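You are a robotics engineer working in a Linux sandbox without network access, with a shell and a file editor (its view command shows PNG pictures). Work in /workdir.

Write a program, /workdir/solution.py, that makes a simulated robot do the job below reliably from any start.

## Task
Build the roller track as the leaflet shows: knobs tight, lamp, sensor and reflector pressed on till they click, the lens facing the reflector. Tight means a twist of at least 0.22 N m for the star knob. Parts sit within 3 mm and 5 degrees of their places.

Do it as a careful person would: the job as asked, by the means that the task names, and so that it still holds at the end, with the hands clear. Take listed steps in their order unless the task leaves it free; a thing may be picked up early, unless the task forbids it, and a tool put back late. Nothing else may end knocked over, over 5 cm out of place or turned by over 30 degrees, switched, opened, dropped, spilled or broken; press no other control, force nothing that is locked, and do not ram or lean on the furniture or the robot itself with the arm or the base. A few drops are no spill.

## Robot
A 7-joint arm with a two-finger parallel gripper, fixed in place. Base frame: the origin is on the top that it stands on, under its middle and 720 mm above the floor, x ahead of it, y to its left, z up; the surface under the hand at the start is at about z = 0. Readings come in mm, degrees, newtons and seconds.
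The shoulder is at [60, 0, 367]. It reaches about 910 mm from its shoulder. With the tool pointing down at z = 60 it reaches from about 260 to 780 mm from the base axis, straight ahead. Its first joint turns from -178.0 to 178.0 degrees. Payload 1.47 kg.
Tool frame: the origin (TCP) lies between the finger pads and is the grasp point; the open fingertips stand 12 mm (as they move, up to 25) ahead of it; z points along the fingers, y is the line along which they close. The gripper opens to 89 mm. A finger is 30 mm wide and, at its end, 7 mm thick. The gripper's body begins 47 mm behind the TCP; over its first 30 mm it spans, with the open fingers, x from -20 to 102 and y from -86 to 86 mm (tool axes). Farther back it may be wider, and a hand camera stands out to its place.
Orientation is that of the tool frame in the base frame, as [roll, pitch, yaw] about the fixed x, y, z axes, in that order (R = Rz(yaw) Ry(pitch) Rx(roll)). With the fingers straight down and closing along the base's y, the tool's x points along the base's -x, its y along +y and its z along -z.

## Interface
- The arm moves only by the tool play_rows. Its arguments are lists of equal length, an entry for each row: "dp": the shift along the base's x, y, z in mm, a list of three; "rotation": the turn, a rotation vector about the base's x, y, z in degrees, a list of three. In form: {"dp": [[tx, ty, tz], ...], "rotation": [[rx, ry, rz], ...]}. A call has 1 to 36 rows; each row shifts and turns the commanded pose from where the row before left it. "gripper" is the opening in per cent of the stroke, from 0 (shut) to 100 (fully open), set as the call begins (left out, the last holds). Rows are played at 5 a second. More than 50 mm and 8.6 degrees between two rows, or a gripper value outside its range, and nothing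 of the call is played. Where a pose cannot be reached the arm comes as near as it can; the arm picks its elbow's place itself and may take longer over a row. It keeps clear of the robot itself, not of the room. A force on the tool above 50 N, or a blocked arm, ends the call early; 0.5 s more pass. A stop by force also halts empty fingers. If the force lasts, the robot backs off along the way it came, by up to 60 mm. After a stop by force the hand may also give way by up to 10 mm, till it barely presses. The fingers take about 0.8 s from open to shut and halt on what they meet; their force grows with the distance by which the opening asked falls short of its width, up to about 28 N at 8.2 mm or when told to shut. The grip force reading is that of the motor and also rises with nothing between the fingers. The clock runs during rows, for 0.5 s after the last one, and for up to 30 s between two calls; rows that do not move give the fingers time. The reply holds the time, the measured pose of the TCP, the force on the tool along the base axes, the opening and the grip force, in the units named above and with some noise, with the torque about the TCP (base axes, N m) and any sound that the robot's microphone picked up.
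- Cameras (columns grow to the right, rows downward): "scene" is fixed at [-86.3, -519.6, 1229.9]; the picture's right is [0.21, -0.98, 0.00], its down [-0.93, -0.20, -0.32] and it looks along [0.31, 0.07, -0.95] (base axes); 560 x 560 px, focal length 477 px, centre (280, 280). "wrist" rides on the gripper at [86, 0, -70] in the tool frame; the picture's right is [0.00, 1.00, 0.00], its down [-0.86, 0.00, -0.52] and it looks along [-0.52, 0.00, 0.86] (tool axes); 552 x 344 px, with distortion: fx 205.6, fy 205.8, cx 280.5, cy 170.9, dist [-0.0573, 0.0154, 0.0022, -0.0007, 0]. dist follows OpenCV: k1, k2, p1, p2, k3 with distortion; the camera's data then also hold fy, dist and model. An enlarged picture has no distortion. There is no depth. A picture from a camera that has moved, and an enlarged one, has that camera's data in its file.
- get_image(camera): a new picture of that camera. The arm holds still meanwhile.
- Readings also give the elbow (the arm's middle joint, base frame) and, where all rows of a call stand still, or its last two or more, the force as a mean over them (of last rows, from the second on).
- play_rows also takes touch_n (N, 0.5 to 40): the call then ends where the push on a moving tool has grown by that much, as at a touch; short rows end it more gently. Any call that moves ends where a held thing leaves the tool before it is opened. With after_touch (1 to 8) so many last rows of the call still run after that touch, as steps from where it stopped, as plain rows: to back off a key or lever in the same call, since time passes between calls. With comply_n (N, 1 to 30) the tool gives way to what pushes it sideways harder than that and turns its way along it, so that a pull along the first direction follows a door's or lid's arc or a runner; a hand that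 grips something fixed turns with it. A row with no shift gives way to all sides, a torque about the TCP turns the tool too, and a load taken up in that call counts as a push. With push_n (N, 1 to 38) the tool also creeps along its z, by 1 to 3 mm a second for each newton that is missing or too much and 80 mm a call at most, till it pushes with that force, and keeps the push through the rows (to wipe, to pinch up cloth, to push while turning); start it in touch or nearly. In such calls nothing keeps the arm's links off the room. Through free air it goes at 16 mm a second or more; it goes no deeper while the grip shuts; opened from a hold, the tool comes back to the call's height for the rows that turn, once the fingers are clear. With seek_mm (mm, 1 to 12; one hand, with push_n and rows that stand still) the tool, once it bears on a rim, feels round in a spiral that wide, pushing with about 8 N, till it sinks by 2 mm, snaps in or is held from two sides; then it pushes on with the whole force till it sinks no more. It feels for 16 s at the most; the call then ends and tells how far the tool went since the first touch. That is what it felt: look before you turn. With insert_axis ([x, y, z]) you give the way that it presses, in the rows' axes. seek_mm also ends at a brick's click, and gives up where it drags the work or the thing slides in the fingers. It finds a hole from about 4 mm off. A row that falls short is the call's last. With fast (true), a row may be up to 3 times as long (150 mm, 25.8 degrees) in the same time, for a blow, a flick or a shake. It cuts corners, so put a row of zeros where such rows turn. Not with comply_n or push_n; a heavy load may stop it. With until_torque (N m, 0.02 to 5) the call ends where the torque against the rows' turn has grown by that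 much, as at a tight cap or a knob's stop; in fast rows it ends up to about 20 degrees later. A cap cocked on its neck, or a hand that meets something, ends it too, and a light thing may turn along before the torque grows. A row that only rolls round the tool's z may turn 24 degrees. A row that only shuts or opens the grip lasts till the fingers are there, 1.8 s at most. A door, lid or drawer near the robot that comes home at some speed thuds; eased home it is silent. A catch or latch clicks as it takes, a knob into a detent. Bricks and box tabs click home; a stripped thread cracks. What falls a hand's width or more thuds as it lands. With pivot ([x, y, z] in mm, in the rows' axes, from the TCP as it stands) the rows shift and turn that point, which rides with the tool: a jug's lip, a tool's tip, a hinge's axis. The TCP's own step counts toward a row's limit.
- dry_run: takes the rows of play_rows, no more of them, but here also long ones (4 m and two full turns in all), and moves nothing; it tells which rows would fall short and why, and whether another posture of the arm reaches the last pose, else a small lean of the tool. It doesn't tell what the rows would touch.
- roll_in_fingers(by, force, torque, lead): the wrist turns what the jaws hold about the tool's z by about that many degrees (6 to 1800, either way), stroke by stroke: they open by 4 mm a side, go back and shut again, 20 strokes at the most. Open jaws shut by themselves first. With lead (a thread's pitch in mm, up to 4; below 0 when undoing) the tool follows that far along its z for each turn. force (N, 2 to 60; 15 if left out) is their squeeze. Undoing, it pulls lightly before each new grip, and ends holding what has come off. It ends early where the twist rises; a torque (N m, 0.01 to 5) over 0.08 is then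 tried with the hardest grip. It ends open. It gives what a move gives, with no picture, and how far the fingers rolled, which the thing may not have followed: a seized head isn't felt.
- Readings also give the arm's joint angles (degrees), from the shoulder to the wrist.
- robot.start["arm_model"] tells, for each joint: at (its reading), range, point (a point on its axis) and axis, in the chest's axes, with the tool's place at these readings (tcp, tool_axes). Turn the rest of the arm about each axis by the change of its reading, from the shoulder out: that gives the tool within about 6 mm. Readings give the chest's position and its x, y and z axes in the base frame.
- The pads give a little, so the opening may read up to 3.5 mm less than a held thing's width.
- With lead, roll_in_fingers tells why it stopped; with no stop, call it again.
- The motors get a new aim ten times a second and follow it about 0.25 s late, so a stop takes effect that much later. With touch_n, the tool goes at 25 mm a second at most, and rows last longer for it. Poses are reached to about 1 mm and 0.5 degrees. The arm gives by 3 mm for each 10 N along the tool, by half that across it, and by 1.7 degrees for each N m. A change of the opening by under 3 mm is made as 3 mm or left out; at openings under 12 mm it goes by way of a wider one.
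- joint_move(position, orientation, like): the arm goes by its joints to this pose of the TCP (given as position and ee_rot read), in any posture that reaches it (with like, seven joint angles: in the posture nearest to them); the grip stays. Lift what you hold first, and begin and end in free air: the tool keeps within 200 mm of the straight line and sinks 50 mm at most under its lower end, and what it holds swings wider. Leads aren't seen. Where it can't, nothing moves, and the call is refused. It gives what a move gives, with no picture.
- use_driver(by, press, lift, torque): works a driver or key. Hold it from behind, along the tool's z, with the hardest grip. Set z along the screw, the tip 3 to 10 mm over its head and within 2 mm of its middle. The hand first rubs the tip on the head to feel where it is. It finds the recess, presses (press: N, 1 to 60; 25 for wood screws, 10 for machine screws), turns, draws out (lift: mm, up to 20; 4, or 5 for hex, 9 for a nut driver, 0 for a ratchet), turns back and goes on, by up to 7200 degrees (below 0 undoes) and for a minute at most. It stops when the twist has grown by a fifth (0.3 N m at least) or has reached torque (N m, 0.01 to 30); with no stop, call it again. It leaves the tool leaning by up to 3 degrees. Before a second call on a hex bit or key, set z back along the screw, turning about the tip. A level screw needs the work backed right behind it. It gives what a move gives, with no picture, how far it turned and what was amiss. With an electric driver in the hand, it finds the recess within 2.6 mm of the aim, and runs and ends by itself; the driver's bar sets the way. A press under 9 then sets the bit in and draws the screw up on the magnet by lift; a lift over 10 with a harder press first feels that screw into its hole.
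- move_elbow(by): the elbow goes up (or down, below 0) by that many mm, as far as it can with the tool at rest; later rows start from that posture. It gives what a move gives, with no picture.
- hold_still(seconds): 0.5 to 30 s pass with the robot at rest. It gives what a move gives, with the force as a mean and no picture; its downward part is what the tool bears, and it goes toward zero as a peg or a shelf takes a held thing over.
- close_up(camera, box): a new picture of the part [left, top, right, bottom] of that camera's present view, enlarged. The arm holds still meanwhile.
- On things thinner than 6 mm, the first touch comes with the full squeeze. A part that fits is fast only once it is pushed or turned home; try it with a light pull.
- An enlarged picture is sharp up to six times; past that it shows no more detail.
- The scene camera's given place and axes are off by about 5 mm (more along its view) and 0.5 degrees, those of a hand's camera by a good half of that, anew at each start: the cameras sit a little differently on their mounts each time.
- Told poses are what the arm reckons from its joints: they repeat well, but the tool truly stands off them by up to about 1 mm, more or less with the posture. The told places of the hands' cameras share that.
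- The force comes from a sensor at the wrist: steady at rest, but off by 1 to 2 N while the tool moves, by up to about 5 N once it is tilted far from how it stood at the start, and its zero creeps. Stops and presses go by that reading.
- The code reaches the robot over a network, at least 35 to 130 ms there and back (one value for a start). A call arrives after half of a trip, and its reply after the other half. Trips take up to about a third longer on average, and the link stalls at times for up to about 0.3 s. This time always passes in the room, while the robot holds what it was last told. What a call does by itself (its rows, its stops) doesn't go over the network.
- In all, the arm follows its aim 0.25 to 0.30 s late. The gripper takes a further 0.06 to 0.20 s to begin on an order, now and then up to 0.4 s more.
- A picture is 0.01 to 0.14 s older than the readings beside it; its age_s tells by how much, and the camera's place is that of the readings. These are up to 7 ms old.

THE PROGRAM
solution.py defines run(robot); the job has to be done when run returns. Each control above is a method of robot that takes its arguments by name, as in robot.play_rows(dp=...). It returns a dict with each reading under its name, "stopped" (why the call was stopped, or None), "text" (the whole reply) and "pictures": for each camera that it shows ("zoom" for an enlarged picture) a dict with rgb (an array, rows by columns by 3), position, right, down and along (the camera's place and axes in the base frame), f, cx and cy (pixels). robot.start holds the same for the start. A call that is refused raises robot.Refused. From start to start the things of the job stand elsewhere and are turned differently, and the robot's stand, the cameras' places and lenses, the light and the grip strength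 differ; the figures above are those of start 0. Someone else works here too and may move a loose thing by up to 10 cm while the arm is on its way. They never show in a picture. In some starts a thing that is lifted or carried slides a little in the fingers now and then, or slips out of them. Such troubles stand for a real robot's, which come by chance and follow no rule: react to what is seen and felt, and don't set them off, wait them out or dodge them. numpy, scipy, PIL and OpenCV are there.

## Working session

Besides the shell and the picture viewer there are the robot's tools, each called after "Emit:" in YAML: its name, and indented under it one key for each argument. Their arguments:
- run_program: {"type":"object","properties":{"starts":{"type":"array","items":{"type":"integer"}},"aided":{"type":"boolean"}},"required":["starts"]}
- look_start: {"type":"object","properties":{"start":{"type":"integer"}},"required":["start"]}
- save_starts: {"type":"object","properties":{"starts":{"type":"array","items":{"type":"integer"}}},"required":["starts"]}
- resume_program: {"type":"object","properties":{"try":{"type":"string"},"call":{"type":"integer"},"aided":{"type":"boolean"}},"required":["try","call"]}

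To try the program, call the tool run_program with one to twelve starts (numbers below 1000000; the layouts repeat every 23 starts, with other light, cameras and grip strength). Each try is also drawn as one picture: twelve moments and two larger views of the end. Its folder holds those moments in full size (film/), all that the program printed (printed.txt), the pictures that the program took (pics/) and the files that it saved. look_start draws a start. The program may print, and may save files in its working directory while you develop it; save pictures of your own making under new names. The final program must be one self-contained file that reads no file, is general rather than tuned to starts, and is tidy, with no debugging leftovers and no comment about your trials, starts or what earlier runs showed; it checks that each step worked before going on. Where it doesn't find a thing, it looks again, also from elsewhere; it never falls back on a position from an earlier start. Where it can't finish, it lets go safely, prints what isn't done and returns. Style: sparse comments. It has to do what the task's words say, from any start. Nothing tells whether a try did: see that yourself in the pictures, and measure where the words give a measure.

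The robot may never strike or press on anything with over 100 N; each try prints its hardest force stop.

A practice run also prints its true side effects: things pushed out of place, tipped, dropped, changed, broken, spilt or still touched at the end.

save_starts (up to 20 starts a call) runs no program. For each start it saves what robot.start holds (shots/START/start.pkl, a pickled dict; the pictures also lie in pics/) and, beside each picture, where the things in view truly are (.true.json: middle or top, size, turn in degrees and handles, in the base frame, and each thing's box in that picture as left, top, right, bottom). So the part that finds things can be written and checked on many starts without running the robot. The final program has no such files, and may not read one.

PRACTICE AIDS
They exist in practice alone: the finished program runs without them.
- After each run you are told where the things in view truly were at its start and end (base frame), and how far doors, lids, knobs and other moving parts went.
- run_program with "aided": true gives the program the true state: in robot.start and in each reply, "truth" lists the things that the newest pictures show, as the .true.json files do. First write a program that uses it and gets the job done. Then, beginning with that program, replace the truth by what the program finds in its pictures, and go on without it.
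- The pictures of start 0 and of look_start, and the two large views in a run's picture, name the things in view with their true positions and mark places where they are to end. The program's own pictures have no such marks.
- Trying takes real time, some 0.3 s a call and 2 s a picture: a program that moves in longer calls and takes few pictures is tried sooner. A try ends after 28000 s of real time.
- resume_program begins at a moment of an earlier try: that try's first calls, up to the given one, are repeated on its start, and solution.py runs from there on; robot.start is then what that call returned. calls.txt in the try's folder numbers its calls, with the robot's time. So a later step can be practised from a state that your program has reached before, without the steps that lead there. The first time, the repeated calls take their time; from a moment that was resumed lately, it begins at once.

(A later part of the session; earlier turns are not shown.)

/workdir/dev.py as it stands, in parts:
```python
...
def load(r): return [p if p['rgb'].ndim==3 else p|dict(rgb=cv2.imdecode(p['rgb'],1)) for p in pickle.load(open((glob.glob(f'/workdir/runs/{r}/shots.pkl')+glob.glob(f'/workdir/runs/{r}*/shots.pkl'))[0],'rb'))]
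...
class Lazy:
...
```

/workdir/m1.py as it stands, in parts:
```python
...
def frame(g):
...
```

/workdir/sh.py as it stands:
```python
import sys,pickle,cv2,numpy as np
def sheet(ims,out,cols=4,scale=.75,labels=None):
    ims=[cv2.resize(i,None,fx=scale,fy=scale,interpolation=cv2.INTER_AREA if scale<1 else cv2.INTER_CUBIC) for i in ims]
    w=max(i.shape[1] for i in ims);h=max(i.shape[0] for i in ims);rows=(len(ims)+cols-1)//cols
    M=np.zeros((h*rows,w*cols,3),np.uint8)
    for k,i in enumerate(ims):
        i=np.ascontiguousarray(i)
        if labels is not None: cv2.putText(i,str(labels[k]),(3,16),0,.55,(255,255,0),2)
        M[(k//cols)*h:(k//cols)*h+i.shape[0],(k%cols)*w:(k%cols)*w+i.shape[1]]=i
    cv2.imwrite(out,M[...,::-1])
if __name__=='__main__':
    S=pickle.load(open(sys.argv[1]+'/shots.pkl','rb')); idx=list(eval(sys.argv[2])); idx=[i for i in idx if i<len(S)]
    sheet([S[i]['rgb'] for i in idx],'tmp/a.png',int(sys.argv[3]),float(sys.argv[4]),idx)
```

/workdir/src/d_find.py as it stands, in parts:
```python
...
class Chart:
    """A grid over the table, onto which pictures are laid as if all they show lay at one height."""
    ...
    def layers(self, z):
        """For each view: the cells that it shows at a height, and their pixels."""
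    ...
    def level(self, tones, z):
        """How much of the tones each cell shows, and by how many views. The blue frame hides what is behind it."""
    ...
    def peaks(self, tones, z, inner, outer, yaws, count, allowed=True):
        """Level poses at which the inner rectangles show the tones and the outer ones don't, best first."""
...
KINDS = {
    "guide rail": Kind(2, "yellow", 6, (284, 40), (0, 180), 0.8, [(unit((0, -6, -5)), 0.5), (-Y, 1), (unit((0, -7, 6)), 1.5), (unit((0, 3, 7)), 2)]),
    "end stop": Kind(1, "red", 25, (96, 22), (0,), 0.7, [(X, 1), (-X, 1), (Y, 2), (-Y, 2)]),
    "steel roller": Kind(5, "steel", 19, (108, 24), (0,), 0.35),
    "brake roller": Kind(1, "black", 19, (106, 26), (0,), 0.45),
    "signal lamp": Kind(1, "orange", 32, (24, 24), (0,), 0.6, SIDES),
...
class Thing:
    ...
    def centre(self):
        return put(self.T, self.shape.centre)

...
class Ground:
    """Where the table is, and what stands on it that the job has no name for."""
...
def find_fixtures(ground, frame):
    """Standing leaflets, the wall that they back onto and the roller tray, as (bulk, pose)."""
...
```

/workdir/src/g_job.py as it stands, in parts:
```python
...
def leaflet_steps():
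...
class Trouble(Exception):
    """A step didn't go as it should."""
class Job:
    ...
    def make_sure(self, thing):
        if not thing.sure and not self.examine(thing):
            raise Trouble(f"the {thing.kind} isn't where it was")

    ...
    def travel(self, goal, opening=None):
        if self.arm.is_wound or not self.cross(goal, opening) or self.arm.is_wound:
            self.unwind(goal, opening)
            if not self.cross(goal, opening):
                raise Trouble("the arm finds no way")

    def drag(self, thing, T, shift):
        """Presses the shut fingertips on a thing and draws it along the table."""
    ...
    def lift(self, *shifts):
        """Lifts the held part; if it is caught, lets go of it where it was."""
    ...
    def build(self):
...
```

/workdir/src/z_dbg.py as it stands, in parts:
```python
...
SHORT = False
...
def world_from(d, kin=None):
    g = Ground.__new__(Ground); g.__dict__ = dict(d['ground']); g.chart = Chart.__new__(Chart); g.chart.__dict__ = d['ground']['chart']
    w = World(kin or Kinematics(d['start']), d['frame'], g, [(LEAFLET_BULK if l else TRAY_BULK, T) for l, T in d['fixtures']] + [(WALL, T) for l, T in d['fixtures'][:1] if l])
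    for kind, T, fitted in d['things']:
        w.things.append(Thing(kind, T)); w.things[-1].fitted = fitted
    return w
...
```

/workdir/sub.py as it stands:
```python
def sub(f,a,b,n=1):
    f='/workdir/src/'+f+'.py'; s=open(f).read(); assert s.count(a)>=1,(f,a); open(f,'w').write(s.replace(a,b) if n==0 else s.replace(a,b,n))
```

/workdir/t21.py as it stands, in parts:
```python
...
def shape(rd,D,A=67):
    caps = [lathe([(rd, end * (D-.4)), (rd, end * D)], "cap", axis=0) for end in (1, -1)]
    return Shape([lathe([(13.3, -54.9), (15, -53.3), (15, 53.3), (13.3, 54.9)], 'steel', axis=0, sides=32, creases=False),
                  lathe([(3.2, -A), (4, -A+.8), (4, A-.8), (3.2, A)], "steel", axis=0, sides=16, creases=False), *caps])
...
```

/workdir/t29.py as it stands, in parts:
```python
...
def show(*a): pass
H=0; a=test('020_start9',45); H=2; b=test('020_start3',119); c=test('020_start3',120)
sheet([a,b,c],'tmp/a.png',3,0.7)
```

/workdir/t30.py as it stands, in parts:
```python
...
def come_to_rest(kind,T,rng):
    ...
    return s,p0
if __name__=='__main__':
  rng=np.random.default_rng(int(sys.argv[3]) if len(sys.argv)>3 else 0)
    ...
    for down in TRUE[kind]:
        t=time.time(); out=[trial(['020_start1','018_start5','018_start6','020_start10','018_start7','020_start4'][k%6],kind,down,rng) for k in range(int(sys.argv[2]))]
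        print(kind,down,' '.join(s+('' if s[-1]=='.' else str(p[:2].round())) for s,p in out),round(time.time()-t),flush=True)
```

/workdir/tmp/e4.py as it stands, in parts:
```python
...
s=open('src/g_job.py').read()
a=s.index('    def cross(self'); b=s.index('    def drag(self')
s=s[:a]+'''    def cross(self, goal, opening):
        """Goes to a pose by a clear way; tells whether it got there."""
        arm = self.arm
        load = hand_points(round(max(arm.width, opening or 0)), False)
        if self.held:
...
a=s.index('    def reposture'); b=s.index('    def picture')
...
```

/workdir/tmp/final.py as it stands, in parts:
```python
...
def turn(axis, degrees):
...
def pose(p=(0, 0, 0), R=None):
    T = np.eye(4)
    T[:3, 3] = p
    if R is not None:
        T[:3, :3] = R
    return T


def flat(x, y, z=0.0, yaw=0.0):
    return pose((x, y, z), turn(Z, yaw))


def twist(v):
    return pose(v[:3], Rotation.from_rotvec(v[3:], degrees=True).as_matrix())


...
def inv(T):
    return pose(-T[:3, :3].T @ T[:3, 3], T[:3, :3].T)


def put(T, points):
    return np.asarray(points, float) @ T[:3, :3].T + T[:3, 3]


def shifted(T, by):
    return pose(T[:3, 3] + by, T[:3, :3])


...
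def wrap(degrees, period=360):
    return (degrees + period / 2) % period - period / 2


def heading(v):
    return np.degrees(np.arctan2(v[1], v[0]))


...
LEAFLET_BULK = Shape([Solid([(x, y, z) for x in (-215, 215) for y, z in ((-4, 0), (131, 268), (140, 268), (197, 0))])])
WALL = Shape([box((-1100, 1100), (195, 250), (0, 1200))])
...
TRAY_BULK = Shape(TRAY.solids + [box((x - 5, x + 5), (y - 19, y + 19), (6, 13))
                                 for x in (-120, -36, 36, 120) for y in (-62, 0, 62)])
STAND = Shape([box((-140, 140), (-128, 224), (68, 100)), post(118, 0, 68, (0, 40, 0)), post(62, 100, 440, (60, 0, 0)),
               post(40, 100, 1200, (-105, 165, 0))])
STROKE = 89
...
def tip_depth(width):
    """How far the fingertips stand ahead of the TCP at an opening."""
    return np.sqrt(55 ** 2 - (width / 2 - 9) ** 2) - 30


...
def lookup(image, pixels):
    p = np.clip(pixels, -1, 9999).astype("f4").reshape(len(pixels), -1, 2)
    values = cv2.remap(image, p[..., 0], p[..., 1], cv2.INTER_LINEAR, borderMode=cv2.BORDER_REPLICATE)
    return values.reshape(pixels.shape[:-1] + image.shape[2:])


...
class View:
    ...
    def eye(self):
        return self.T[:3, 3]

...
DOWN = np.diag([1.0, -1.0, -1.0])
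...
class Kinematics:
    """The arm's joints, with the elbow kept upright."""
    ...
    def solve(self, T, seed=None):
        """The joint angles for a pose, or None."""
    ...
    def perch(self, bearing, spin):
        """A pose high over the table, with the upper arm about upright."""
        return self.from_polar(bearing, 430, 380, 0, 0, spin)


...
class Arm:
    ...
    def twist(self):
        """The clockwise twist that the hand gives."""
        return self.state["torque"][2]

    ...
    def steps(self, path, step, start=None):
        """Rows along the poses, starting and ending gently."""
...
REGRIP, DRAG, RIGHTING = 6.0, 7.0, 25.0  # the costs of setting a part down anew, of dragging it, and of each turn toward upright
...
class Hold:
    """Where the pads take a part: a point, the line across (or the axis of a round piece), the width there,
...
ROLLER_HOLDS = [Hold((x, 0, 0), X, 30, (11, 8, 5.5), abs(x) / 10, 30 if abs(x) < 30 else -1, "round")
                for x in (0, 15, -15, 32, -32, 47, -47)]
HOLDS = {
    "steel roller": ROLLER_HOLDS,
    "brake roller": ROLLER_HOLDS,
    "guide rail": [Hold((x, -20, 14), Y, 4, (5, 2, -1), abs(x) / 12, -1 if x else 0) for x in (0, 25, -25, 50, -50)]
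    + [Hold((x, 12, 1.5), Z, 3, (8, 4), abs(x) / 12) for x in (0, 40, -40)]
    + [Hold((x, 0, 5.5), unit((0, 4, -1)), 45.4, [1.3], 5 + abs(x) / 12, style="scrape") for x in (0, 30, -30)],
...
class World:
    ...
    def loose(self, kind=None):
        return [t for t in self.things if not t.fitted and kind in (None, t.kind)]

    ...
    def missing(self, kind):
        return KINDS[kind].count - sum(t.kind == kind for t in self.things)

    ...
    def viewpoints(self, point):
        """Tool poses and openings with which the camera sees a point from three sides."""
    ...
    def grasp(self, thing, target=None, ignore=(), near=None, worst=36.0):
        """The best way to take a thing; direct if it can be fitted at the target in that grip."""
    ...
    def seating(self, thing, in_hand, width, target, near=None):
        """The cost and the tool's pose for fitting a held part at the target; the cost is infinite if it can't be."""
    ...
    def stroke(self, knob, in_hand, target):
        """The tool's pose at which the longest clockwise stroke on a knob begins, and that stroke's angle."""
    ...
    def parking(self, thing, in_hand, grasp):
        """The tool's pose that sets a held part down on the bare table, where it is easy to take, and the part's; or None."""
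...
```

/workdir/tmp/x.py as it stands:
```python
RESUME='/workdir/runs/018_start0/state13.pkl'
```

```bash
cd /workdir; cat t30.py | head -30; cat > sim.py <<'E'
"""Offline: the job's planning with an ideal arm and perfect sight."""
import sys,time
from dev import *
import dev
from t30 import come_to_rest
STATES={0:'018_start0',1:'020_start1',2:'020_start2',3:'020_start3',4:'020_start4',5:'018_start5',6:'018_start6',7:'018_start7',8:'018_start8',9:'020_start9',10:'020_start10',11:'020_start11'}
STATES|={k:f'025_start{k}' for k in range(12,18)}|{k:f'026_start{k}' for k in range(18,23)}
OUT=[]
def say(*a): OUT.append(' '.join(map(str,a)))
dev.log=say
class Refused(Exception): pass
class Rob:
    Refused=Refused
    def __init__(s,start): s.start=start
class SimArm(Arm):
    def __init__(s,start):
        s.robot=Rob(start); s.kin=Kinematics(start); s.sounds=[]; s.pose=s.kin.perch(-20,0); s.q=s.kin.solve(s.pose); s.w=89; s.next=0; s.state={'stopped':None,'torque':[0,0,0]}; s.nrows=0
    T=property(lambda s:s.pose.copy()); joints=property(lambda s:s.q); width=property(lambda s:s.w)
    def call(s,name,**a): return None
    def wait(s,*a): pass
    def rows(s,shifts,turns=None,opening=None,**o):
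        shifts=np.array(shifts,float).reshape(-1,3); turns=np.zeros_like(shifts) if turns is None else turns
        if opening is not None: s.w=opening if opening>0 else s.next
        bad=0
        for d,r in zip(shifts,turns):
            s.pose=pose(s.pose[:3,3]+d,twist(np.r_[0,0,0,r])[:3,:3]@s.pose[:3,:3]); s.nrows+=1
            q=s.kin.solve(s.pose,s.q*[1,1,0,1,1,1,1])
            if q is None or abs(q[4])>60 and q[5]<20:
                q2=s.kin.solve(s.pose); q=q if q2 is None else q2
            if q is None: bad+=1
            else: s.q=q
        if bad: say('   SHORT rows',bad,'of',len(shifts),s.pose[:3,3].round(),s.q.round(), sys._getframe(1).f_code.co_name, sys._getframe(2).f_code.co_name, sys._getframe(3).f_code.co_name)
        s.state['stopped']=None
    def follow(s,path,step=40,**o):
        back={(3,4):5,(8,4):16,(8,3):8}.get((step,o.get('touch_n')),0)
        s.rows(*s.steps(path[:-1]+[shifted(path[-1],back*Z)],step),**o)
        s.state['stopped']='touch' if back else None
        return s.state['stopped']
    def reposture(s,T): s.pose=T.copy(); s.q=s.kin.solve(T)
class Sim(Job):
    def __init__(s,d,w=None):
        s.arm=SimArm(d['start']); s.kin=s.arm.kin; s.steps=leaflet_steps(); s.world=w or world_from(d,s.kin); s.surveyed=True
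        s.held=s.grasp=s.in_hand=None; s.focus=np.zeros(3); s.rng=np.random.default_rng(0); s.picks=0; s.hook=None
    def examine(s,thing):
        for T,o in s.world.viewpoints(thing.centre): s.travel(T,o)
        thing.sure=True; return True
    def sight(s,thing): return True
    def close_view(s,thing): pass
    def confirm(s,*a): pass
    def look_round(s,*a): s.travel(s.kin.perch(-20,80),STROKE)
    def review(s): pass
    def inspect(s): s.held.T=s.arm.T@s.in_hand
    def press(s): say('  press z',s.arm.T[:3,2].round(2),'q',s.arm.q.round())
    def tighten(s,step):
        span=s.world.stroke(s.held,s.grasp.in_hand,shifted(s.world.frame@step.place,1.5*Z))[1]; say('  span',span,'z',s.arm.T[:3,2].round(2))
        if not span: raise Trouble('no span')
    def take(s,thing,grasp):
        s.arm.next=grasp.hold.width; s.picks+=1; Job.take(s,thing,grasp); s.arm.next=0
    def park(s):
        t=s.held; Job.park(s)
        if not t.is_upright and 'roller' not in t.kind: t.T=come_to_rest(t.kind,t.T,s.rng)
    def install(s,step):
        if s.hook: s.hook(s,step)
        Job.install(s,step)
dev.checkpoint=lambda job,k: say('STEP',k,job.steps[k].kind if k<16 else 'end')
def brief(lines):
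    out=[];step=None;last=None
    for l in lines:
        if l.startswith('STEP'): step=l; continue
        if l==last or l.startswith('  touch') or l.startswith('  span') and int(l.split()[1])>60: continue
        last=l
        if l.startswith('  grasp') and 'direct True' in l and float(l.split('cost ')[1].split()[0])<6.5: continue
        if l.startswith('  press') and abs(float(l.split(']')[0].split()[-1]))>.995: continue
        if step: out.append('['+step[5:]+']'); step=None
        out.append(' '.join(l.split()).replace('[ ','[')[:140])
    return out
def state(k): return pickle.load(open(f'/workdir/runs/{STATES[k]}/state00.pkl','rb'))
def one(k,limit=34,hook=None):
    OUT.clear(); t=time.time(); job=Sim(state(k)); job.hook=hook; res='OK'
    miss={n:job.world.missing(n) for n in KINDS if job.world.missing(n)}
    take=job.take
    def counted(*a):
        if job.picks>limit: raise RuntimeError('too many picks')
        take(*a)
    job.take=counted
    try: job.build()
    except (Trouble,RuntimeError) as e: res=f'FAILED {e}'
    print(f'== layout {k} frame {job.world.frame[:2,3].round()} {res} picks {job.picks} rows {job.arm.nrows} {time.time()-t:.0f}s {miss or ""}')
    for l in brief(OUT)[:int(__import__("os").environ.get("N",14))]: print('    ',l)
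    sys.stdout.flush()
if __name__=='__main__':
    for k in sys.argv[1:]: one(int(k))
E
python3 - <<'E'
from sub import sub
sub('e_arm','''                if seed is None:
                    q[6] = wrap(q[6])
''','')
sub('g_job','if troubles[step] > 8:','if troubles[step] > TRIES:')
sub('g_job','THREAD = 6.2','TRIES = 8\nTHREAD = 6.2')
E
sed -i 's/^dev.log=say/dev.log=say; dev.TRIES=1/' sim.py
export OMP_NUM_THREADS=1; (timeout 560 python3 sim.py 12 14 15 16 13 17 > tmp/s1.txt 2>&1 &) ; timeout 560 python3 sim.py 18 19 20 21 22 > tmp/s2.txt 2>&1; sleep 5; cat tmp/s1.txt tmp/s2.txt
```

```text
# offline: can a part be brought from any rest to a direct grasp?
import dev
from dev import *
import time,sys
dev.log=lambda *a:None
TRUE={'reflector':[X,-X,unit((0,4,1)),unit((0,-4,1))],'light sensor':[X,-X,unit((0,1,-.27)),unit((0,-1,-.2)),Z],
 'star knob':[unit((.82,.48,-.31)),Y,Z],'signal lamp':[X],'end stop':[X,-X,Y,-Y],'guide rail':[-Y,unit((0,.39,.92))]}
STEP={'guide rail':7,'star knob':10,'end stop':12,'reflector':13,'light sensor':14,'signal lamp':15}
def come_to_rest(kind,T,rng):
    down=-T[2,:3]
    if kind=='signal lamp' and down[2]>-.7: d=unit(down*[1,1,0])
    elif kind=='star knob' and abs(down[2])<.7:
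        a=30+60*round((heading(down)-30+rng.normal(0,2))/60); d=unit(turn(Z,a)@X-Z*.31*(rng.random()<.5))
    else:
        c=[-Z]+TRUE[kind]; d=max(c,key=lambda v:v@down+(.3 if kind=='guide rail' and v[2]==-1 else 0))
    w=T[:3,:3]@d; ax=np.cross(w,-Z); R=(turn(unit(ax),angle(w,-Z)) if norm(ax)>1e-4 else np.eye(3))@T[:3,:3]; R=turn(Z,rng.normal(0,4))@R
    c=put(T,SHAPES[kind].centre)+rng.normal(0,3,3); U=pose(c-R@SHAPES[kind].centre,R)
    return shifted(U,-Z*put(U,SHAPES[kind].vertices)[:,2].min())
def trial(run,kind,down,rng,verbose=False):
    w=world_from(pickle.load(open(f'runs/{run}/state{STEP[kind]:02d}.pkl','rb'))); th=w.loose(kind)[0]; target=w.frame@leaflet_steps()[STEP[kind]].place
    while True:
        xy=w.middle[:2]+rng.uniform(-300,300,2); th.T=flat(*xy,0,rng.uniform(0,360))@resting(kind,down)
        if w.ground.holds(th.points).all() and clearance(th.points,w.bodies(th),3)>1 and not w.in_frame(th) and 250<norm(xy-w.kin.shoulder[:2])<680: break
    p0=th.centre; s=''
    for n in range(9):
        g=w.grasp(th,target); cost=g.cost-RIGHTING*th.rest[1] if g else 40
        if d:=w.drag(th,target,cost): th.T=shifted(th.T,d[1]); th.drags+=1; s+='D'; continue
        if o:=w.obstacle(th,target,cost): w.things.remove(o); s+='O'; continue
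        if g is None: s+='X'; break
        if g.direct: s+='.'; break
== layout 12 frame [283.  10.] FAILED there is no grip for fitting the guide rail picks 20 rows 1384 167s 
     [0 steel roller]
     grasp star knob cost 1.8 hold [0. 0. 28.] open 52 direct False z [-0.21 0.02 -0.98] rest 0
     grasp star knob cost 1.6 hold [0. 0. 28.] open 52 direct False z [-0.21 0.02 -0.98] rest 0
     park star knob at [93. 340. 0.] up [0. 0. 1.] z [-0.05 -0.2 -0.98]
     [4 steel roller]
     drag steel roller cost 40.0 by [-100. 0. 0.]
     [7 guide rail]
     grasp guide rail cost 13.4 hold [0. -20. 14.] open 13 direct False z [-0.21 0.02 -0.98] rest 0
     grasp guide rail cost 13.3 hold [0. -20. 14.] open 13 direct False z [-0.21 0.02 -0.98] rest 0
     park guide rail at [483. -310. 0.] up [0. 0. 1.] z [0. 0. -1.]
     grasp guide rail cost 6.1 hold [0. -20. 14.] open 26 direct False z [0. 0. -1.] rest 0
     park guide rail at [543. -290. 0.] up [0. 0. 1.] z [-0. 0. -1.]
     grasp guide rail cost 6.1 hold [0. -20. 14.] open 26 direct False z [-0. 0. -1.] rest 0
     park guide rail at [533. -300. 0.] up [0. 0. 1.] z [0. 0. -1.]
== layout 14 frame [283. 309.] FAILED there is no grip for fitting the light sensor picks 28 rows 1915 174s 
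     [0 steel roller]
     grasp end stop cost 0.9 hold [0. 0. 30.] open 46 direct False z [0. -0. -1.] rest 0
     grasp end stop cost 0.5 hold [0. 0. 30.] open 46 direct False z [0. -0. -1.] rest 0
     park end stop at [102. 489. 0.] up [0. 0. 1.] z [0. 0. -1.]
     grasp star knob cost 1.5 hold [0. 0. 28.] open 52 direct False z [-0. -0. -1.] rest 0
     grasp star knob cost 1.4 hold [0. 0. 28.] open 52 direct False z [-0. -0. -1.] rest 0
     park star knob at [2. 459. 0.] up [0. 0. 1.] z [-0. -0. -1.]
     [14 light sensor]
     grasp light sensor cost 10.3 hold [0. 0. 38.] open 44 direct False z [-0.49 0.33 -0.81] rest 0
     grasp light sensor cost 9.5 hold [0. 0. 38.] open 44 direct False z [-0.49 0.33 -0.81] rest 0
     park light sensor at [102. 337. 0.] up [0. 0. 1.] z [-0. -0.59 -0.81]
     grasp light sensor cost 7.2 hold [0. 0. 38.] open 44 direct False z [0. -0.1 -0.99] rest 0
     grasp light sensor cost 6.9 hold [0. 0. 38.] open 44 direct False z [0. -0.1 -0.99] rest 0
     park light sensor at [82. 397. 0.] up [0. 0. 1.] z [0. -0.1 -0.99]
== layout 15 frame [ 283. -289.] FAILED there is no way to grip the brake roller picks 5 rows 478 54s 
     [5 brake roller]
     TROUBLE there is no way to grip the brake roller
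== layout 16 frame [283.  10.] FAILED the arm finds no way picks 0 rows 29 12s 
     [0 steel roller]
     grasp steel roller cost 7.1 hold [-15. 0. 0.] open 39 direct True z [0.27 -0.06 -0.96] rest 0
     unwind [-40. -9. -0. 118. -0. 71. -0.]
     TROUBLE the arm finds no way
     grasp steel roller cost 7.1 hold [-15. 0. 0.] open 39 direct True z [0.27 -0.06 -0.96] rest 0
     unwind [-40. -9. -0. 118. -0. 71. 80.]
     TROUBLE the arm finds no way
== layout 13 frame [ 283. -190.] OK picks 17 rows 1364 83s 
     [0 steel roller]
     grasp star knob cost 1.7 hold [0. 0. 28.] open 52 direct False z [-0. -0. -1.] rest 0
     grasp star knob cost 1.4 hold [0. 0. 28.] open 52 direct False z [-0. -0. -1.] rest 0
     park star knob at [253. -490. 0.] up [0. 0. 1.] z [0. 0. -1.]
     [13 reflector]
     grasp reflector cost 6.8 hold [0. 0.1 41. ] open 41 direct True z [-0.14 0.15 -0.98] rest 0
== layout 18 frame [ 283. -290.] OK picks 19 rows 1424 135s 
     [0 steel roller]
     grasp star knob cost 0.7 hold [0. 0. 28.] open 52 direct False z [-0. 0. -1.] rest 0
     grasp star knob cost 0.4 hold [0. 0. 28.] open 52 direct False z [-0. 0. -1.] rest 0
     park star knob at [223. -580. 0.] up [0. 0. 1.] z [-0. 0. -1.]
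     [5 brake roller]
     grasp brake roller cost 16.2 hold [32. 0. 0.] open 39 direct False z [-0.08 -0.12 -0.99] rest 0
     grasp brake roller cost 16.0 hold [32. 0. 0.] open 39 direct False z [-0.08 -0.12 -0.99] rest 0
     park brake roller at [563. 120. 15.] up [0. 0. 1.] z [0. -0. -1.]
     [13 reflector]
     grasp reflector cost 9.8 hold [0. 0. 36.] open 52 direct False z [0.31 -0.26 -0.91] rest 0
     grasp reflector cost 9.3 hold [0. 0. 36.] open 52 direct False z [0.31 -0.26 -0.91] rest 0
     park reflector at [163. -590. 0.] up [0. 0. 1.] z [-0.39 -0.11 -0.91]
== layout 19 frame [283. 210.] FAILED there is no grip for fitting the end stop picks 26 rows 1640 167s 
     [0 steel roller]
     grasp signal lamp cost 1.6 hold [0. 0. 28.] open 52 direct False z [-0. 0. -1.] rest 0
     park signal lamp at [83. 480. 0.] up [0. 0. 1.] z [-0. -0. -1.]
     grasp star knob cost 1.2 hold [0. 0. 28.] open 52 direct False z [-0. -0. -1.] rest 0
     grasp star knob cost 1.1 hold [0. 0. 28.] open 52 direct False z [-0. -0. -1.] rest 0
     park star knob at [103. 580. 0.] up [0. 0. 1.] z [-0. -0. -1.]
     [11 star knob]
     span 60 z [-0.05 -0.2 -0.98]
     [12 end stop]
     grasp end stop cost 7.6 hold [0. 0. 30.] open 46 direct False z [0. -0. -1.] rest 0
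     grasp end stop cost 6.8 hold [0. 0. 30.] open 46 direct False z [0. -0. -1.] rest 0
     park end stop at [543. -10. 0.] up [0. 0. 1.] z [0. -0. -1.]
     grasp end stop cost 6.0 hold [0. 0. 30.] open 46 direct False z [0. -0. -1.] rest 0
     park end stop at [553. -40. 0.] up [0. 0. 1.] z [0. 0. -1.]
== layout 20 frame [ 283. -191.] OK picks 18 rows 1421 107s 
     [0 steel roller]
     grasp star knob cost 1.0 hold [0. 0. 28.] open 52 direct False z [-0. 0. -1.] rest 0
     grasp star knob cost 0.8 hold [0. 0. 28.] open 52 direct False z [-0. 0. -1.] rest 0
     park star knob at [103. -521. 0.] up [0. 0. 1.] z [0. 0. -1.]
     grasp star knob cost 4.9 hold [0. 0. 28.] open 44 direct False z [-0. -0. -1.] rest 0
     grasp star knob cost 4.2 hold [0. 0. 28.] open 44 direct False z [-0. -0. -1.] rest 0
     park star knob at [23. -471. 0.] up [0. 0. 1.] z [-0. -0. -1.]
== layout 21 frame [ 283. -291.] OK picks 20 rows 1359 87s 
     [0 steel roller]
     grasp light sensor cost 0.7 hold [0. 0. 38.] open 44 direct False z [-0. -0. -1.] rest 0
     grasp light sensor cost 0.5 hold [0. 0. 38.] open 44 direct False z [-0. -0. -1.] rest 0
     park light sensor at [103. -489. 0.] up [0. 0. 1.] z [-0. -0. -1.]
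     grasp star knob cost 0.9 hold [0. 0. 28.] open 52 direct False z [-0. -0. -1.] rest 0
     grasp star knob cost 0.8 hold [0. 0. 28.] open 52 direct False z [-0. -0. -1.] rest 0
     park star knob at [163. -591. 0.] up [0. 0. 1.] z [0. -0. -1.]
     [6 guide rail]
     grasp guide rail cost 7.4 hold [0. -20. 14.] open 13 direct True z [-0.1 -0.02 -0.99] rest 0
     grasp guide rail cost 6.6 hold [0. -20. 14.] open 13 direct True z [-0.1 -0.02 -0.99] rest 0
     [7 guide rail]
     grasp guide rail cost 9.0 hold [0. -20. 14.] open 26 direct False z [0.02 -0.31 -0.95] rest 0
     grasp guide rail cost 8.8 hold [0. -20. 14.] open 26 direct False z [0.02 -0.31 -0.95] rest 0
     park guide rail at [443. -401. 0.] up [0. 0. 1.] z [-0. -0.31 -0.95]
```

```bash
cd /workdir; cat > t41.py <<'E'
from sim import *
for k in STATES:
    w=world_from(state(k)); r=STATES[k]
    print(k,w.frame[:2,3].round(),[(('leaf' if b is LEAFLET_BULK else 'tray'),T[:2,3].round().tolist(),round(heading(T[:3,0]))) for b,T in w.fixtures[1:] if b is not WALL],len(w.things))
w=world_from(state(12))
for t in w.things: print(t.kind,t.centre.round(1),round(heading(t.T[:3,0])),t.T[2,:3])
E
OMP_NUM_THREADS=1 python3 t41.py; grep -E "cand|known|tray" runs/025_start12/log.txt | grep -E "steel|tray" | cut -c1-150 | head
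```

```text
0 [ 233. -340.] [('leaf', [451.0, -225.0], -89), ('tray', [273.0, -17.0], 0)] 16
1 [ 283. -291.] [('leaf', [492.0, -210.0], -90), ('tray', [323.0, 33.0], 0)] 16
2 [ 283. -291.] [('leaf', [502.0, -215.0], -89), ('tray', [324.0, 32.0], 0)] 16
3 [ 283. -191.] [('leaf', [498.0, -134.0], -89), ('tray', [323.0, 132.0], 0)] 16
4 [ 284. -289.] [('leaf', [502.0, -201.0], -90), ('tray', [323.0, 34.0], 0)] 16
5 [ 282. -290.] [('leaf', [499.0, -204.0], -90), ('tray', [322.0, 32.0], 0)] 16
6 [477. -76.] [('leaf', [545.0, 151.0], -45), ('tray', [276.0, 181.0], 45)] 16
7 [ 284. -289.] [('leaf', [502.0, -200.0], -90), ('tray', [323.0, 36.0], 0)] 16
8 [ 283. -289.] [('leaf', [504.0, -215.0], -89), ('tray', [323.0, 34.0], 0)] 16
9 [ 283. -290.] [('leaf', [504.0, -194.0], -90), ('tray', [323.0, 32.0], 0)] 16
10 [ 440. -111.] [('leaf', [533.0, 99.0], -45), ('leaf', [174.0, -388.0], 135), ('tray', [239.0, 146.0], 45)] 16
11 [ 284. -290.] [('leaf', [492.0, -159.0], -90), ('tray', [324.0, 34.0], 0)] 16
12 [283.  10.] [('leaf', [510.0, 106.0], -88), ('tray', [322.0, 334.0], 0)] 16
13 [ 283. -190.] [('leaf', [496.0, -110.0], -89), ('tray', [323.0, 133.0], 0)] 16
14 [283. 309.] [('leaf', [496.0, 345.0], -91)] 16
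15 [ 283. -289.] [('leaf', [499.0, -219.0], -89), ('tray', [323.0, 34.0], 0)] 16
16 [283.  10.] [('leaf', [508.0, 93.0], -87), ('tray', [322.0, 333.0], 0)] 16
17 [ 283. -290.] [('leaf', [504.0, -194.0], -91), ('tray', [323.0, 34.0], 0)] 16
18 [ 283. -290.] [('leaf', [501.0, -212.0], -89), ('tray', [323.0, 34.0], 0)] 16
19 [283. 210.] [('leaf', [500.0, 292.0], -90)] 16
20 [ 283. -191.] [('leaf', [501.0, -102.0], -90), ('tray', [322.0, 132.0], 0)] 16
21 [ 283. -291.] [('leaf', [502.0, -221.0], -89), ('tray', [323.0, 33.0], 0)] 16
22 [284. 311.] [('leaf', [504.0, 399.0], -90), ('tray', [325.0, 635.0], 0)] 16
guide rail [ 528.  -270.8   11. ] -75 [0. 0. 1.]
guide rail [423.4  42.1  11. ] -96 [0. 0. 1.]
end stop [ -15.1 -321.4   22.5] 129 [0. 0. 1.]
steel roller [243.6 270.6  19.7] 0 [0.03 0.   1.  ]
steel roller [243.9 396.5  16.1] 0 [0.06 0.   1.  ]
steel roller [242.8 333.6  19.1] 1 [ 0.03 -0.    1.  ]
steel roller [400.6 334.7  18.4] 1 [-0.03  0.    1.  ]
steel roller [399.9 397.   23. ] 1 [ 0.01 -0.    1.  ]
brake roller [424.3 483.4  14.9] 175 [ 0.01 -0.    1.  ]
signal lamp [ 371.9 -323.8   26.3] 0 [0. 0. 1.]
light sensor [ 320.2 -245.    25. ] -169 [0. 0. 1.]
reflector [ 230.1 -237.5   27. ] 150 [0. 0. 1.]
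star knob [ 102.7 -155.    17.5] 1 [0. 0. 1.]
star knob [288.7  30.8  17.5] 55 [0. 0. 1.]
star knob [ 288.3 -363.1   17.5] 4 [0. 0. 1.]
star knob [ 190.5 -343.3   17.5] 43 [0. 0. 1.]
   tray [322. 334.] 0 0.29 0.53
   cand steel roller [243. 334.  19.] 1 contrast 0.89 score 0.64
   cand steel roller [400. 397.  23.] 1 contrast 0.89 score 0.61
   cand steel roller [244. 271.  20.] -0 contrast 0.89 score 0.71
   cand steel roller [401. 335.  18.] 1 contrast 0.88 score 0.64
   cand steel roller [244. 396.  16.] -0 contrast 0.88 score 0.65
```

```bash
cd /workdir; grep -E "^   (tray|leaflet)" runs/025_start1[2-7]/log.txt runs/026_*/log.txt runs/020_*/log.txt | cut -c6-; cat > t42.py <<'E'
from sim import *
ims=[]
for r in ('025_start14','026_start19'):
    V=Lazy(r)[0:20]; d=pickle.load(open(f'runs/{r}/state00.pkl','rb'))
    for v in V: v.table=d['table']; v.mount=d['mount']
    ch=Chart(V,d['frame'][:3,3],850,4,[(STAND,np.eye(4))])
    rgb=np.zeros((*ch.xy.shape[:2],3)); n=np.zeros(ch.xy.shape[:2])
    for v,part,px,wt in ch.layers(6): rgb[part]+=wt[...,None]*lookup(v.smooth,px); n[part]+=wt
    ims+=[(rgb/(n[...,None]+1e-3)).astype('u1'),np.dstack([ch.level('wood',6)[0]*255,ch.level('table',6)[0]*128,0*n]).astype('u1')]
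cv2.imwrite('tmp/a.png',np.vstack([np.hstack(ims[:2]),np.hstack(ims[2:])])[...,::-1])
E
OMP_NUM_THREADS=1 python3 t42.py
```

```text
025_start12/log.txt:   leaflet [510. 106.] -88 0.76 0.26
025_start12/log.txt:   leaflet [245. 409.] -178 0.4 0.18
025_start12/log.txt:   tray [322. 334.] 0 0.29 0.53
025_start13/log.txt:   leaflet [ 496. -110.] -89 0.71 0.46
025_start13/log.txt:   leaflet [473. 510.] -5 0.35 0.0
025_start13/log.txt:   tray [323. 133.] 0 0.57 0.7
025_start14/log.txt:   leaflet [496. 345.] -91 0.76 0.6
025_start14/log.txt:   leaflet [265. 717.] 179 0.46 0.26
025_start15/log.txt:   leaflet [ 499. -219.] -89 0.72 0.52
025_start15/log.txt:   leaflet [ 626. -532.] -41 0.41 0.2
025_start15/log.txt:   tray [323.  34.] 0 0.69 0.82
025_start16/log.txt:   leaflet [508.  93.] -87 0.7 0.26
025_start16/log.txt:   leaflet [621. 421.] -134 0.37 0.16
025_start16/log.txt:   tray [322. 333.] 0 0.46 0.64
025_start17/log.txt:   leaflet [ 504. -194.] -91 0.76 0.54
025_start17/log.txt:   leaflet [ 650. -493.] -31 0.36 0.16
025_start17/log.txt:   tray [323.  34.] 0 0.44 0.64
026_start18/log.txt:   leaflet [ 501. -212.] -89 0.71 0.51
026_start18/log.txt:   leaflet [ 648. -532.] -38 0.41 0.15
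026_start18/log.txt:   tray [323.  34.] 0 0.69 0.71
026_start19/log.txt:   leaflet [500. 292.] -90 0.75 0.3
026_start19/log.txt:   leaflet [273. 612.] 179 0.42 0.23
026_start20/log.txt:   leaflet [ 501. -102.] -90 0.75 0.47
026_start20/log.txt:   leaflet [473. 509.] -5 0.35 0.0
026_start20/log.txt:   tray [322. 132.] 0 0.69 0.77
026_start21/log.txt:   leaflet [ 502. -221.] -89 0.72 0.48
026_start21/log.txt:   leaflet [ 638. -541.] -41 0.38 0.17
026_start21/log.txt:   tray [323.  33.] 0 0.47 0.67
026_start22/log.txt:   leaflet [504. 399.] -90 0.74 0.81
026_start22/log.txt:   leaflet [605. 746.] -128 0.47 0.47
026_start22/log.txt:   tray [325. 635.] 0 0.35 0.49
020_start1/log.txt:   leaflet [ 492. -210.] -90 0.73 0.5
020_start1/log.txt:   leaflet [ 637. -509.] -36 0.37 0.12
020_start1/log.txt:   tray [323.  33.] 0 0.62 0.75
020_start10/log.txt:   leaflet [533.  99.] -45 0.71 0.33
020_start10/log.txt:   leaflet [ 174. -388.] 135 0.71 0.48
020_start10/log.txt:   tray [239. 146.] 45 0.55 0.73
020_start11/log.txt:   leaflet [ 492. -159.] -90 0.71 0.57
020_start11/log.txt:   leaflet [479. 400.] 0 0.37 0.0
020_start11/log.txt:   tray [324.  34.] 0 0.55 0.67
020_start2/log.txt:   leaflet [ 502. -215.] -89 0.67 0.49
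020_start2/log.txt:   leaflet [ 433. -841.] 180 0.4 0.0
020_start2/log.txt:   tray [324.  32.] 0 0.66 0.8
020_start3/log.txt:   leaflet [ 498. -134.] -89 0.73 0.51
020_start3/log.txt:   leaflet [ 644. -435.] -37 0.35 0.17
020_start3/log.txt:   tray [323. 132.] 0 0.51 0.7
020_start4/log.txt:   leaflet [ 502. -201.] -90 0.77 0.58
020_start4/log.txt:   leaflet [ 653. -509.] -33 0.37 0.15
020_start4/log.txt:   tray [323.  34.] 0 0.72 0.76
020_start9/log.txt:   leaflet [ 504. -194.] -90 0.74 0.44
020_start9/log.txt:   leaflet [ 636. -513.] -42 0.38 0.12
020_start9/log.txt:   tray [323.  32.] 0 0.71 0.76
```

View /workdir/tmp/a.png

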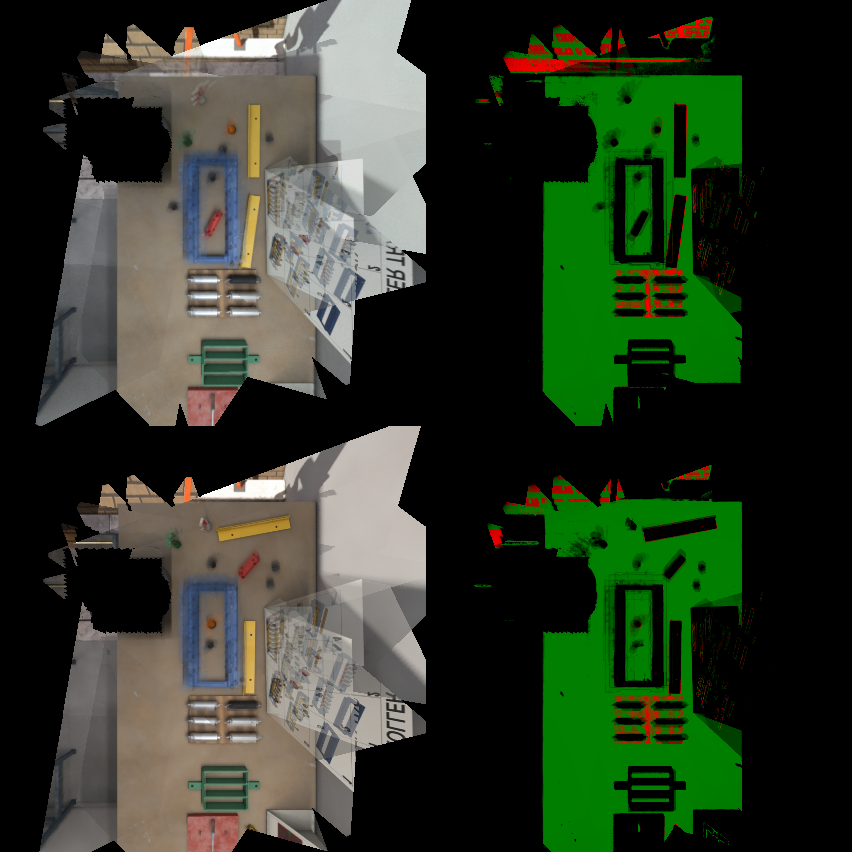

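```bash
cd /workdir; cp -r src src_bak5; python3 - <<'E'
from sub import sub
sub('d_find','def peaks(self, tones, z, inner, outer, yaws, count, allowed=True):','def peaks(self, tones, z, inner, outer, yaws, count, allowed=True, least=0.25):')
sub('d_find','best.max() > 0.25:','best.max() > least:')
sub('d_find','range(0, 180, 5), 1, inland):','range(0, 180, 5), 1, inland, 0.08):')
E
cat > t43.py <<'E'
from sim import *
dev.log=print
for r in ('025_start14','026_start19','025_start12','026_start22'):
    V=Lazy(r)[0:20]; d=pickle.load(open(f'runs/{r}/state00.pkl','rb'))
    for v in V: v.table=d['table']; v.mount=d['mount']
    g=Ground(V,d['frame']); print(r); find_fixtures(g,d['frame'])
E
OMP_NUM_THREADS=1 python3 t43.py
```

```text
025_start14
   leaflet [497. 345.] -91 0.76 0.65
   leaflet [264. 721.] 178 0.46 0.26
   tray [322. 632.] 0 0.22 0.41
026_start19
   leaflet [500. 292.] -90 0.75 0.3
   leaflet [268. 612.] 179 0.42 0.28
   tray [323. 534.] 0 0.19 0.57
025_start12
   leaflet [510. 106.] -88 0.76 0.23
   leaflet [250. 409.] -178 0.39 0.16
   tray [322. 334.] 0 0.29 0.53
026_start22
   leaflet [504. 398.] -90 0.74 0.82
   leaflet [604. 745.] -128 0.47 0.42
   tray [324. 634.] 0 0.35 0.52
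```

```bash
cd /workdir; python3 - <<'E'
from sub import sub
sub('d_find','if quality > 0.35:\n            found.append((TRAY_BULK','if quality > 0.3:\n            found.append((TRAY_BULK')
sub('f_plan','for x in (0, 15, -15, 32, -32, 47, -47)]','for x in (0, 15, -15, 32, -32, 47, -47, 58, -58)]')
sub('f_plan','(5, 2, -1), abs(x) / 12, -1 if x else 0)','(5, 2, -1, -4), abs(x) / 12, -1 if x else 48)')
sub('f_plan','(16, 10, 4, 0), abs(x) / 10, -1 if x else 0)','(16, 10, 4, 0), abs(x) / 10, -1 if x else 24)')
sub('f_plan','(15, 11, 7, 3), 0, 0)','(15, 11, 7, 3), 0, 30)')
sub('f_plan','(18, 13, 8, 3), 0, 0)','(18, 13, 8, 3), 0, 30)')
sub('f_plan','(10, 7, 4), 0, 0, "round")','(10, 7, 4), 0, 24, "round")')
sub('f_plan','''        self.things = []

''','''        self.things = []
        self.hardships = {}

''')
sub('f_plan','''    def stances(self, thing, worst):''','''    def hardship(self, thing, target):
        """The least that fitting a part at a target costs. Near the shoulder, the hand has to be tilted for it."""
        key, hold, best = target.tobytes(), HOLDS[thing.kind][0], 9.0
        if key not in self.hardships:
            square = pose(hold.centre, DOWN @ turn(Z, 90 * ((hold.line @ X == 1) != (hold.style == "round"))))
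            for tilt, yaw, bite in itertools.product(sorted(range(-hold.max_tilt, hold.max_tilt + 1, 6), key=abs), (0, 180), hold.bites):
                if abs(tilt) / 10 < best - 0.3:
                    in_hand = inv(square @ flat(0, 0, 0, yaw) @ pose(R=turn(Y, tilt)) @ pose((0, 0, bite - tip_depth(hold.width))))
                    best = min(best, abs(tilt) / 10 + (hold.bites[0] - bite) / 4 + self.seating(thing, in_hand, hold.width, target)[0])
            self.hardships[key] = best
        return self.hardships[key]

    def stances(self, thing, hardship, worst):''')
sub('f_plan','''                for lean, slide in itertools.product(leans, slides) if cost < worst else ():
                    fits = abs(tilt) <= hold.max_tilt and not slide
                    extra = abs(lean) / 5 + (lean / 12) ** 2 + abs(slide) / 4 + REGRIP * (not fits)''','''                for lean, slide in itertools.product(leans, slides) if cost - hardship < worst else ():
                    fits = abs(tilt) <= hold.max_tilt and not slide
                    extra = abs(lean) / 5 + (lean / 12) ** 2 + abs(slide) / 4 + (-hardship if fits else REGRIP)''')
sub('f_plan','''        best, seats = None, {}
        worst += RIGHTING * thing.rest[1]
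        for cost, hold, R, lean, slide, fits, rest in self.stances(thing, worst):''','''        best, seats, hardship = None, {}, 0 if target is None else self.hardship(thing, target)
        worst += RIGHTING * thing.rest[1]
        for cost, hold, R, lean, slide, fits, rest in self.stances(thing, hardship, worst):''')
sub('f_plan','''                    direct, total = seats[key] < REGRIP, total + min(seats[key], REGRIP)''','''                    direct = seats[key] < REGRIP
                    total += seats[key] if direct else REGRIP + hardship''')
sub('f_plan','def parking(self, thing, in_hand, grasp):','def parking(self, thing, in_hand, grasp, target):')
sub('f_plan','self.grasp(Thing(thing.kind, place), ignore=[thing], worst=5 - 5 * is_lying)','self.grasp(Thing(thing.kind, place), target, [thing], worst=5 - 5 * is_lying)')
sub('g_job','''        arm, thing, ground = self.arm, self.held, self.world.ground
        for _ in range(3):
            plan = self.world.parking(thing, self.in_hand, self.grasp)''','''        arm, thing, ground = self.arm, self.held, self.world.ground
        target = next(self.world.frame @ step.place for step in self.steps if step.kind == thing.kind and not step.thing)
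        for _ in range(3):
            plan = self.world.parking(thing, self.in_hand, self.grasp, target)''')
sub('f_plan','''        ways = [(0, 0), *itertools.product((120, 150, 190, 240, 300, 350, 410), (0, 1))]
        for berth, (height, bulge) in itertools.product((45, 14), ways):
            knots = [a, a.copy(), (a + b) / 2, b.copy(), b]
            for knot in knots[1:4]:
                knot[2] = max(knot[2], height)
''','''        radii = (0, 280) if min(a[1], b[1]) < 270 else [0]
        ways = [(0, 0, 0), *itertools.product((120, 150, 190, 240, 300, 350, 410), radii, (0, 1))]
        for berth, (height, radius, bulge) in itertools.product((45, 14), ways):
            knots = [a, a.copy(), (a + b) / 2, b.copy(), b]
            for knot in knots[1:4]:
                knot[1:3] = np.maximum(knot[1:3], (radius, height))
''')
sub('g_job','''            self.travel(grasp.above, grasp.opening)
            if not self.sight(thing):''','''            thing.failed.append(grasp.T)
            self.travel(grasp.above, grasp.opening)
            thing.failed.pop()
            if not self.sight(thing):''')
sub('g_job','''        for _ in range(3):
            self.make_sure(thing)
            grasp = world.grasp(thing, target)
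            cost = grasp.cost - RIGHTING * thing.rest[1] if grasp else 40
            if drag :=''','''        for _ in range(4):
            self.make_sure(thing)
            grasp = world.grasp(thing, target)
            cost = grasp.cost - RIGHTING * thing.rest[1] if grasp else 40
            if cost > 14 and not thing.examined:
                thing.sure = False
            elif drag :=''')
sub('g_job','''        thing.sure = False
        for T, opening in list(world.viewpoints''','''        thing.sure, thing.examined = False, True
        for T, opening in list(world.viewpoints''')
sub('d_find','self.fitted, self.sure = False, True','self.fitted, self.sure, self.examined = False, True, False')
E
sed -i 's/thing.sure=True; return True/thing.sure=thing.examined=True; thing.T=shifted(thing.T,Z*(21-thing.centre[2])*("roller" in thing.kind and clearance(thing.points,[b for b in s.world.fixtures if b[0] is TRAY_BULK],1)<-2)); say("  examined"); return True/' sim.py
export OMP_NUM_THREADS=1; (timeout 570 python3 sim.py 12 15 22 > tmp/s1.txt 2>&1 &) ; timeout 570 python3 sim.py 14 16 19 > tmp/s2.txt 2>&1; sleep 5; cat tmp/s1.txt tmp/s2.txt
```

```text
== layout 12 frame [283.  10.] OK picks 17 rows 1460 220s 
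     [0 steel roller]
     grasp star knob cost 1.8 hold [0. 0. 28.] open 52 direct False z [-0.21 0.02 -0.98] rest 0
     grasp star knob cost 1.6 hold [0. 0. 28.] open 52 direct False z [-0.21 0.02 -0.98] rest 0
     park star knob at [93. 340. 0.] up [0. 0. 1.] z [-0.05 -0.2 -0.98]
     [4 steel roller]
     examined
     [7 guide rail]
     drag guide rail cost 11.4 by [45. 0. 0.]
     examined
     [13 reflector]
     press z [-0. 0.41 -0.91] q [-37. 15. 0. 140. 28. 43. 29.]
     [14 light sensor]
     press z [-0.21 -0. -0.98] q [-46. -7. 0. 173. -21. 24. -26.]
== layout 15 frame [ 283. -289.] FAILED there is no way to grip the brake roller picks 5 rows 513 91s 
     [5 brake roller]
     examined
     TROUBLE there is no way to grip the brake roller
     examined
     TROUBLE there is no way to grip the brake roller
== layout 22 frame [284. 311.] OK picks 18 rows 1345 155s 
     [0 steel roller]
     grasp guide rail cost 4.2 hold [0. -20. 14.] open 13 direct False z [-0.1 -0.01 -0.99] rest 0
     grasp guide rail cost 3.6 hold [0. -20. 14.] open 13 direct False z [-0.1 -0.01 -0.99] rest 0
     park guide rail at [84. 501. 0.] up [0. 0. 1.] z [-0. -0. -1.]
     [14 light sensor]
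     grasp light sensor cost 7.5 hold [0. 0. 38.] open 44 direct False z [-0.04 -0.2 -0.98] rest 0
     grasp light sensor cost 7.4 hold [0. 0. 38.] open 44 direct False z [-0.04 -0.2 -0.98] rest 0
     park light sensor at [104. 343. 0.] up [0. 0. 1.] z [-0. -0.21 -0.98]
     press z [-0.21 -0. -0.98] q [42. -9. -0. 175. 19. 25. -156.]
== layout 14 frame [283. 309.] OK picks 18 rows 1357 148s 
     [0 steel roller]
     grasp end stop cost 0.9 hold [0. 0. 30.] open 46 direct False z [0. -0. -1.] rest 0
     grasp end stop cost 0.5 hold [0. 0. 30.] open 46 direct False z [0. -0. -1.] rest 0
     park end stop at [102. 489. 0.] up [0. 0. 1.] z [0. 0. -1.]
     grasp star knob cost 1.5 hold [0. 0. 28.] open 52 direct False z [-0. -0. -1.] rest 0
     grasp star knob cost 1.4 hold [0. 0. 28.] open 52 direct False z [-0. -0. -1.] rest 0
     park star knob at [2. 459. 0.] up [0. 0. 1.] z [-0. -0. -1.]
     [13 reflector]
     press z [-0. -0.21 -0.98] q [28. 9. -0. 150. -23. 29. -41.]
     [14 light sensor]
     press z [-0.5 0. -0.87] q [32. 3. 0. 161. 23. 44. 12.]
     [15 signal lamp]
     press z [-0.1 -0.18 -0.98] q [57. 46. -0. 87. -1. 59. -2.]
== layout 16 frame [283.  10.] FAILED there is no way to grip the steel roller picks 4 rows 443 130s 
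     [0 steel roller]
     grasp steel roller cost 7.1 hold [-15. 0. 0.] open 39 direct True z [0.27 -0.06 -0.96] rest 0
     [4 steel roller]
     examined
     TROUBLE there is no way to grip the steel roller
     examined
     TROUBLE there is no way to grip the steel roller
== layout 19 frame [283. 210.] OK picks 18 rows 1329 194s 
     [0 steel roller]
     grasp signal lamp cost 1.6 hold [0. 0. 28.] open 52 direct False z [-0.1 0.03 -0.99] rest 0
     grasp signal lamp cost 1.5 hold [0. 0. 28.] open 52 direct False z [-0.1 0.03 -0.99] rest 0
     park signal lamp at [93. 380. 0.] up [0. 0. 1.] z [-0. -0.11 -0.99]
     grasp star knob cost 1.2 hold [0. 0. 28.] open 52 direct False z [-0.01 -0.1 -0.99] rest 0
     grasp star knob cost 1.1 hold [0. 0. 28.] open 52 direct False z [-0.01 -0.1 -0.99] rest 0
     park star knob at [93. 490. 0.] up [0. 0. 1.] z [-0. -0.11 -0.99]
     [11 star knob]
     span 60 z [-0.05 -0.2 -0.98]
     [13 reflector]
     press z [-0. -0.11 -0.99] q [8. 3. -0. 160. -19. 19. -64.]
     [14 light sensor]
     press z [-0.41 0. -0.91] q [12. -8. -0. 173. 8. 38. 5.]
```

```bash
cd /workdir; python3 - <<'E'
from sub import sub
sub('f_plan','for x in (0, 15, -15, 32, -32, 47, -47, 58, -58)]','''for x in (0, 15, -15, 32, -32, 47, -47)]
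ROLLER_HOLDS += [Hold((x, 0, 0), X, 8, (9, 6), abs(x) / 10, style="round") for x in (72.5, -72.5, 75, -75)]''')
sub('f_plan','abs(wrap(yaw - along, 180)) > 3:','abs(wrap(yaw - along, 180)) > 7:')
E
cat > t44.py <<'E'
from sim import *
for k in (15,16,2,4,9,11,18,22):
    w=world_from(state(k)); target=w.frame@leaflet_steps()[5].place
    for th in w.loose():
        p=put(inv(w.frame),th.centre)
        if 'roller' in th.kind and -235<p[0]<-190:
            t=time.time(); g=w.grasp(th,target); cost=g.cost if g else 40; t1=time.time()-t
            d=w.drag(th,target,cost)
            print(k,th.kind,th.centre.round(),round(heading(th.T[:3,0])),g and (round(g.cost,1),g.hold.centre[0],g.opening,g.T[:3,2],g.direct,g.lift[0]),'drag',d and (d[1].round(),d[0][:3,2]),f'{t1:.0f} {time.time()-t:.0f}s',flush=True)
E
OMP_NUM_THREADS=1 timeout 570 python3 t44.py
```

```text
16 steel roller [248. 219.  14.] 178 (np.float64(17.3), np.float64(75.0), 17, array([-0.02, -0.28, -0.96]), False, array([2.83, 2.83, 9.  ])) drag None 4 28s
2 steel roller [272. -79.  14.] 3 (np.float64(19.2), np.float64(75.0), 17, array([ 0.02,  0.  , -1.  ]), False, array([2.83, 2.83, 9.  ])) drag None 4 25s
4 steel roller [324. -82.  13.] -1 (np.float64(17.2), np.float64(75.0), 17, array([ 0.02, -0.41, -0.91]), False, array([0., 4., 9.])) drag (array([100.,  -2.,   0.]), array([ 0.,  0., -1.])) 3 23s
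9 steel roller [228. -64.  19.] 40 (np.float64(5.8), np.float64(0.0), 44, array([-0.36, -0.14, -0.92]), np.True_, array([ 0., 18.,  9.])) drag None 4 4s
9 brake roller [418. -77.  14.] 0 (np.float64(2.1), np.float64(0.0), 52, array([-0.  ,  0.28, -0.96]), np.True_, array([0., 0., 9.])) drag None 1 1s
11 brake roller [344. -76.  17.] 10 (np.float64(15.9), np.float64(47.0), 39, array([-0.03, -0.15, -0.99]), False, array([0., 4., 9.])) drag None 3 6s
18 brake roller [337. -77.  17.] 162 (np.float64(16.0), np.float64(32.0), 39, array([ 0.02, -0.15, -0.99]), False, array([12.73, 12.73,  9.  ])) drag None 3 8s
```

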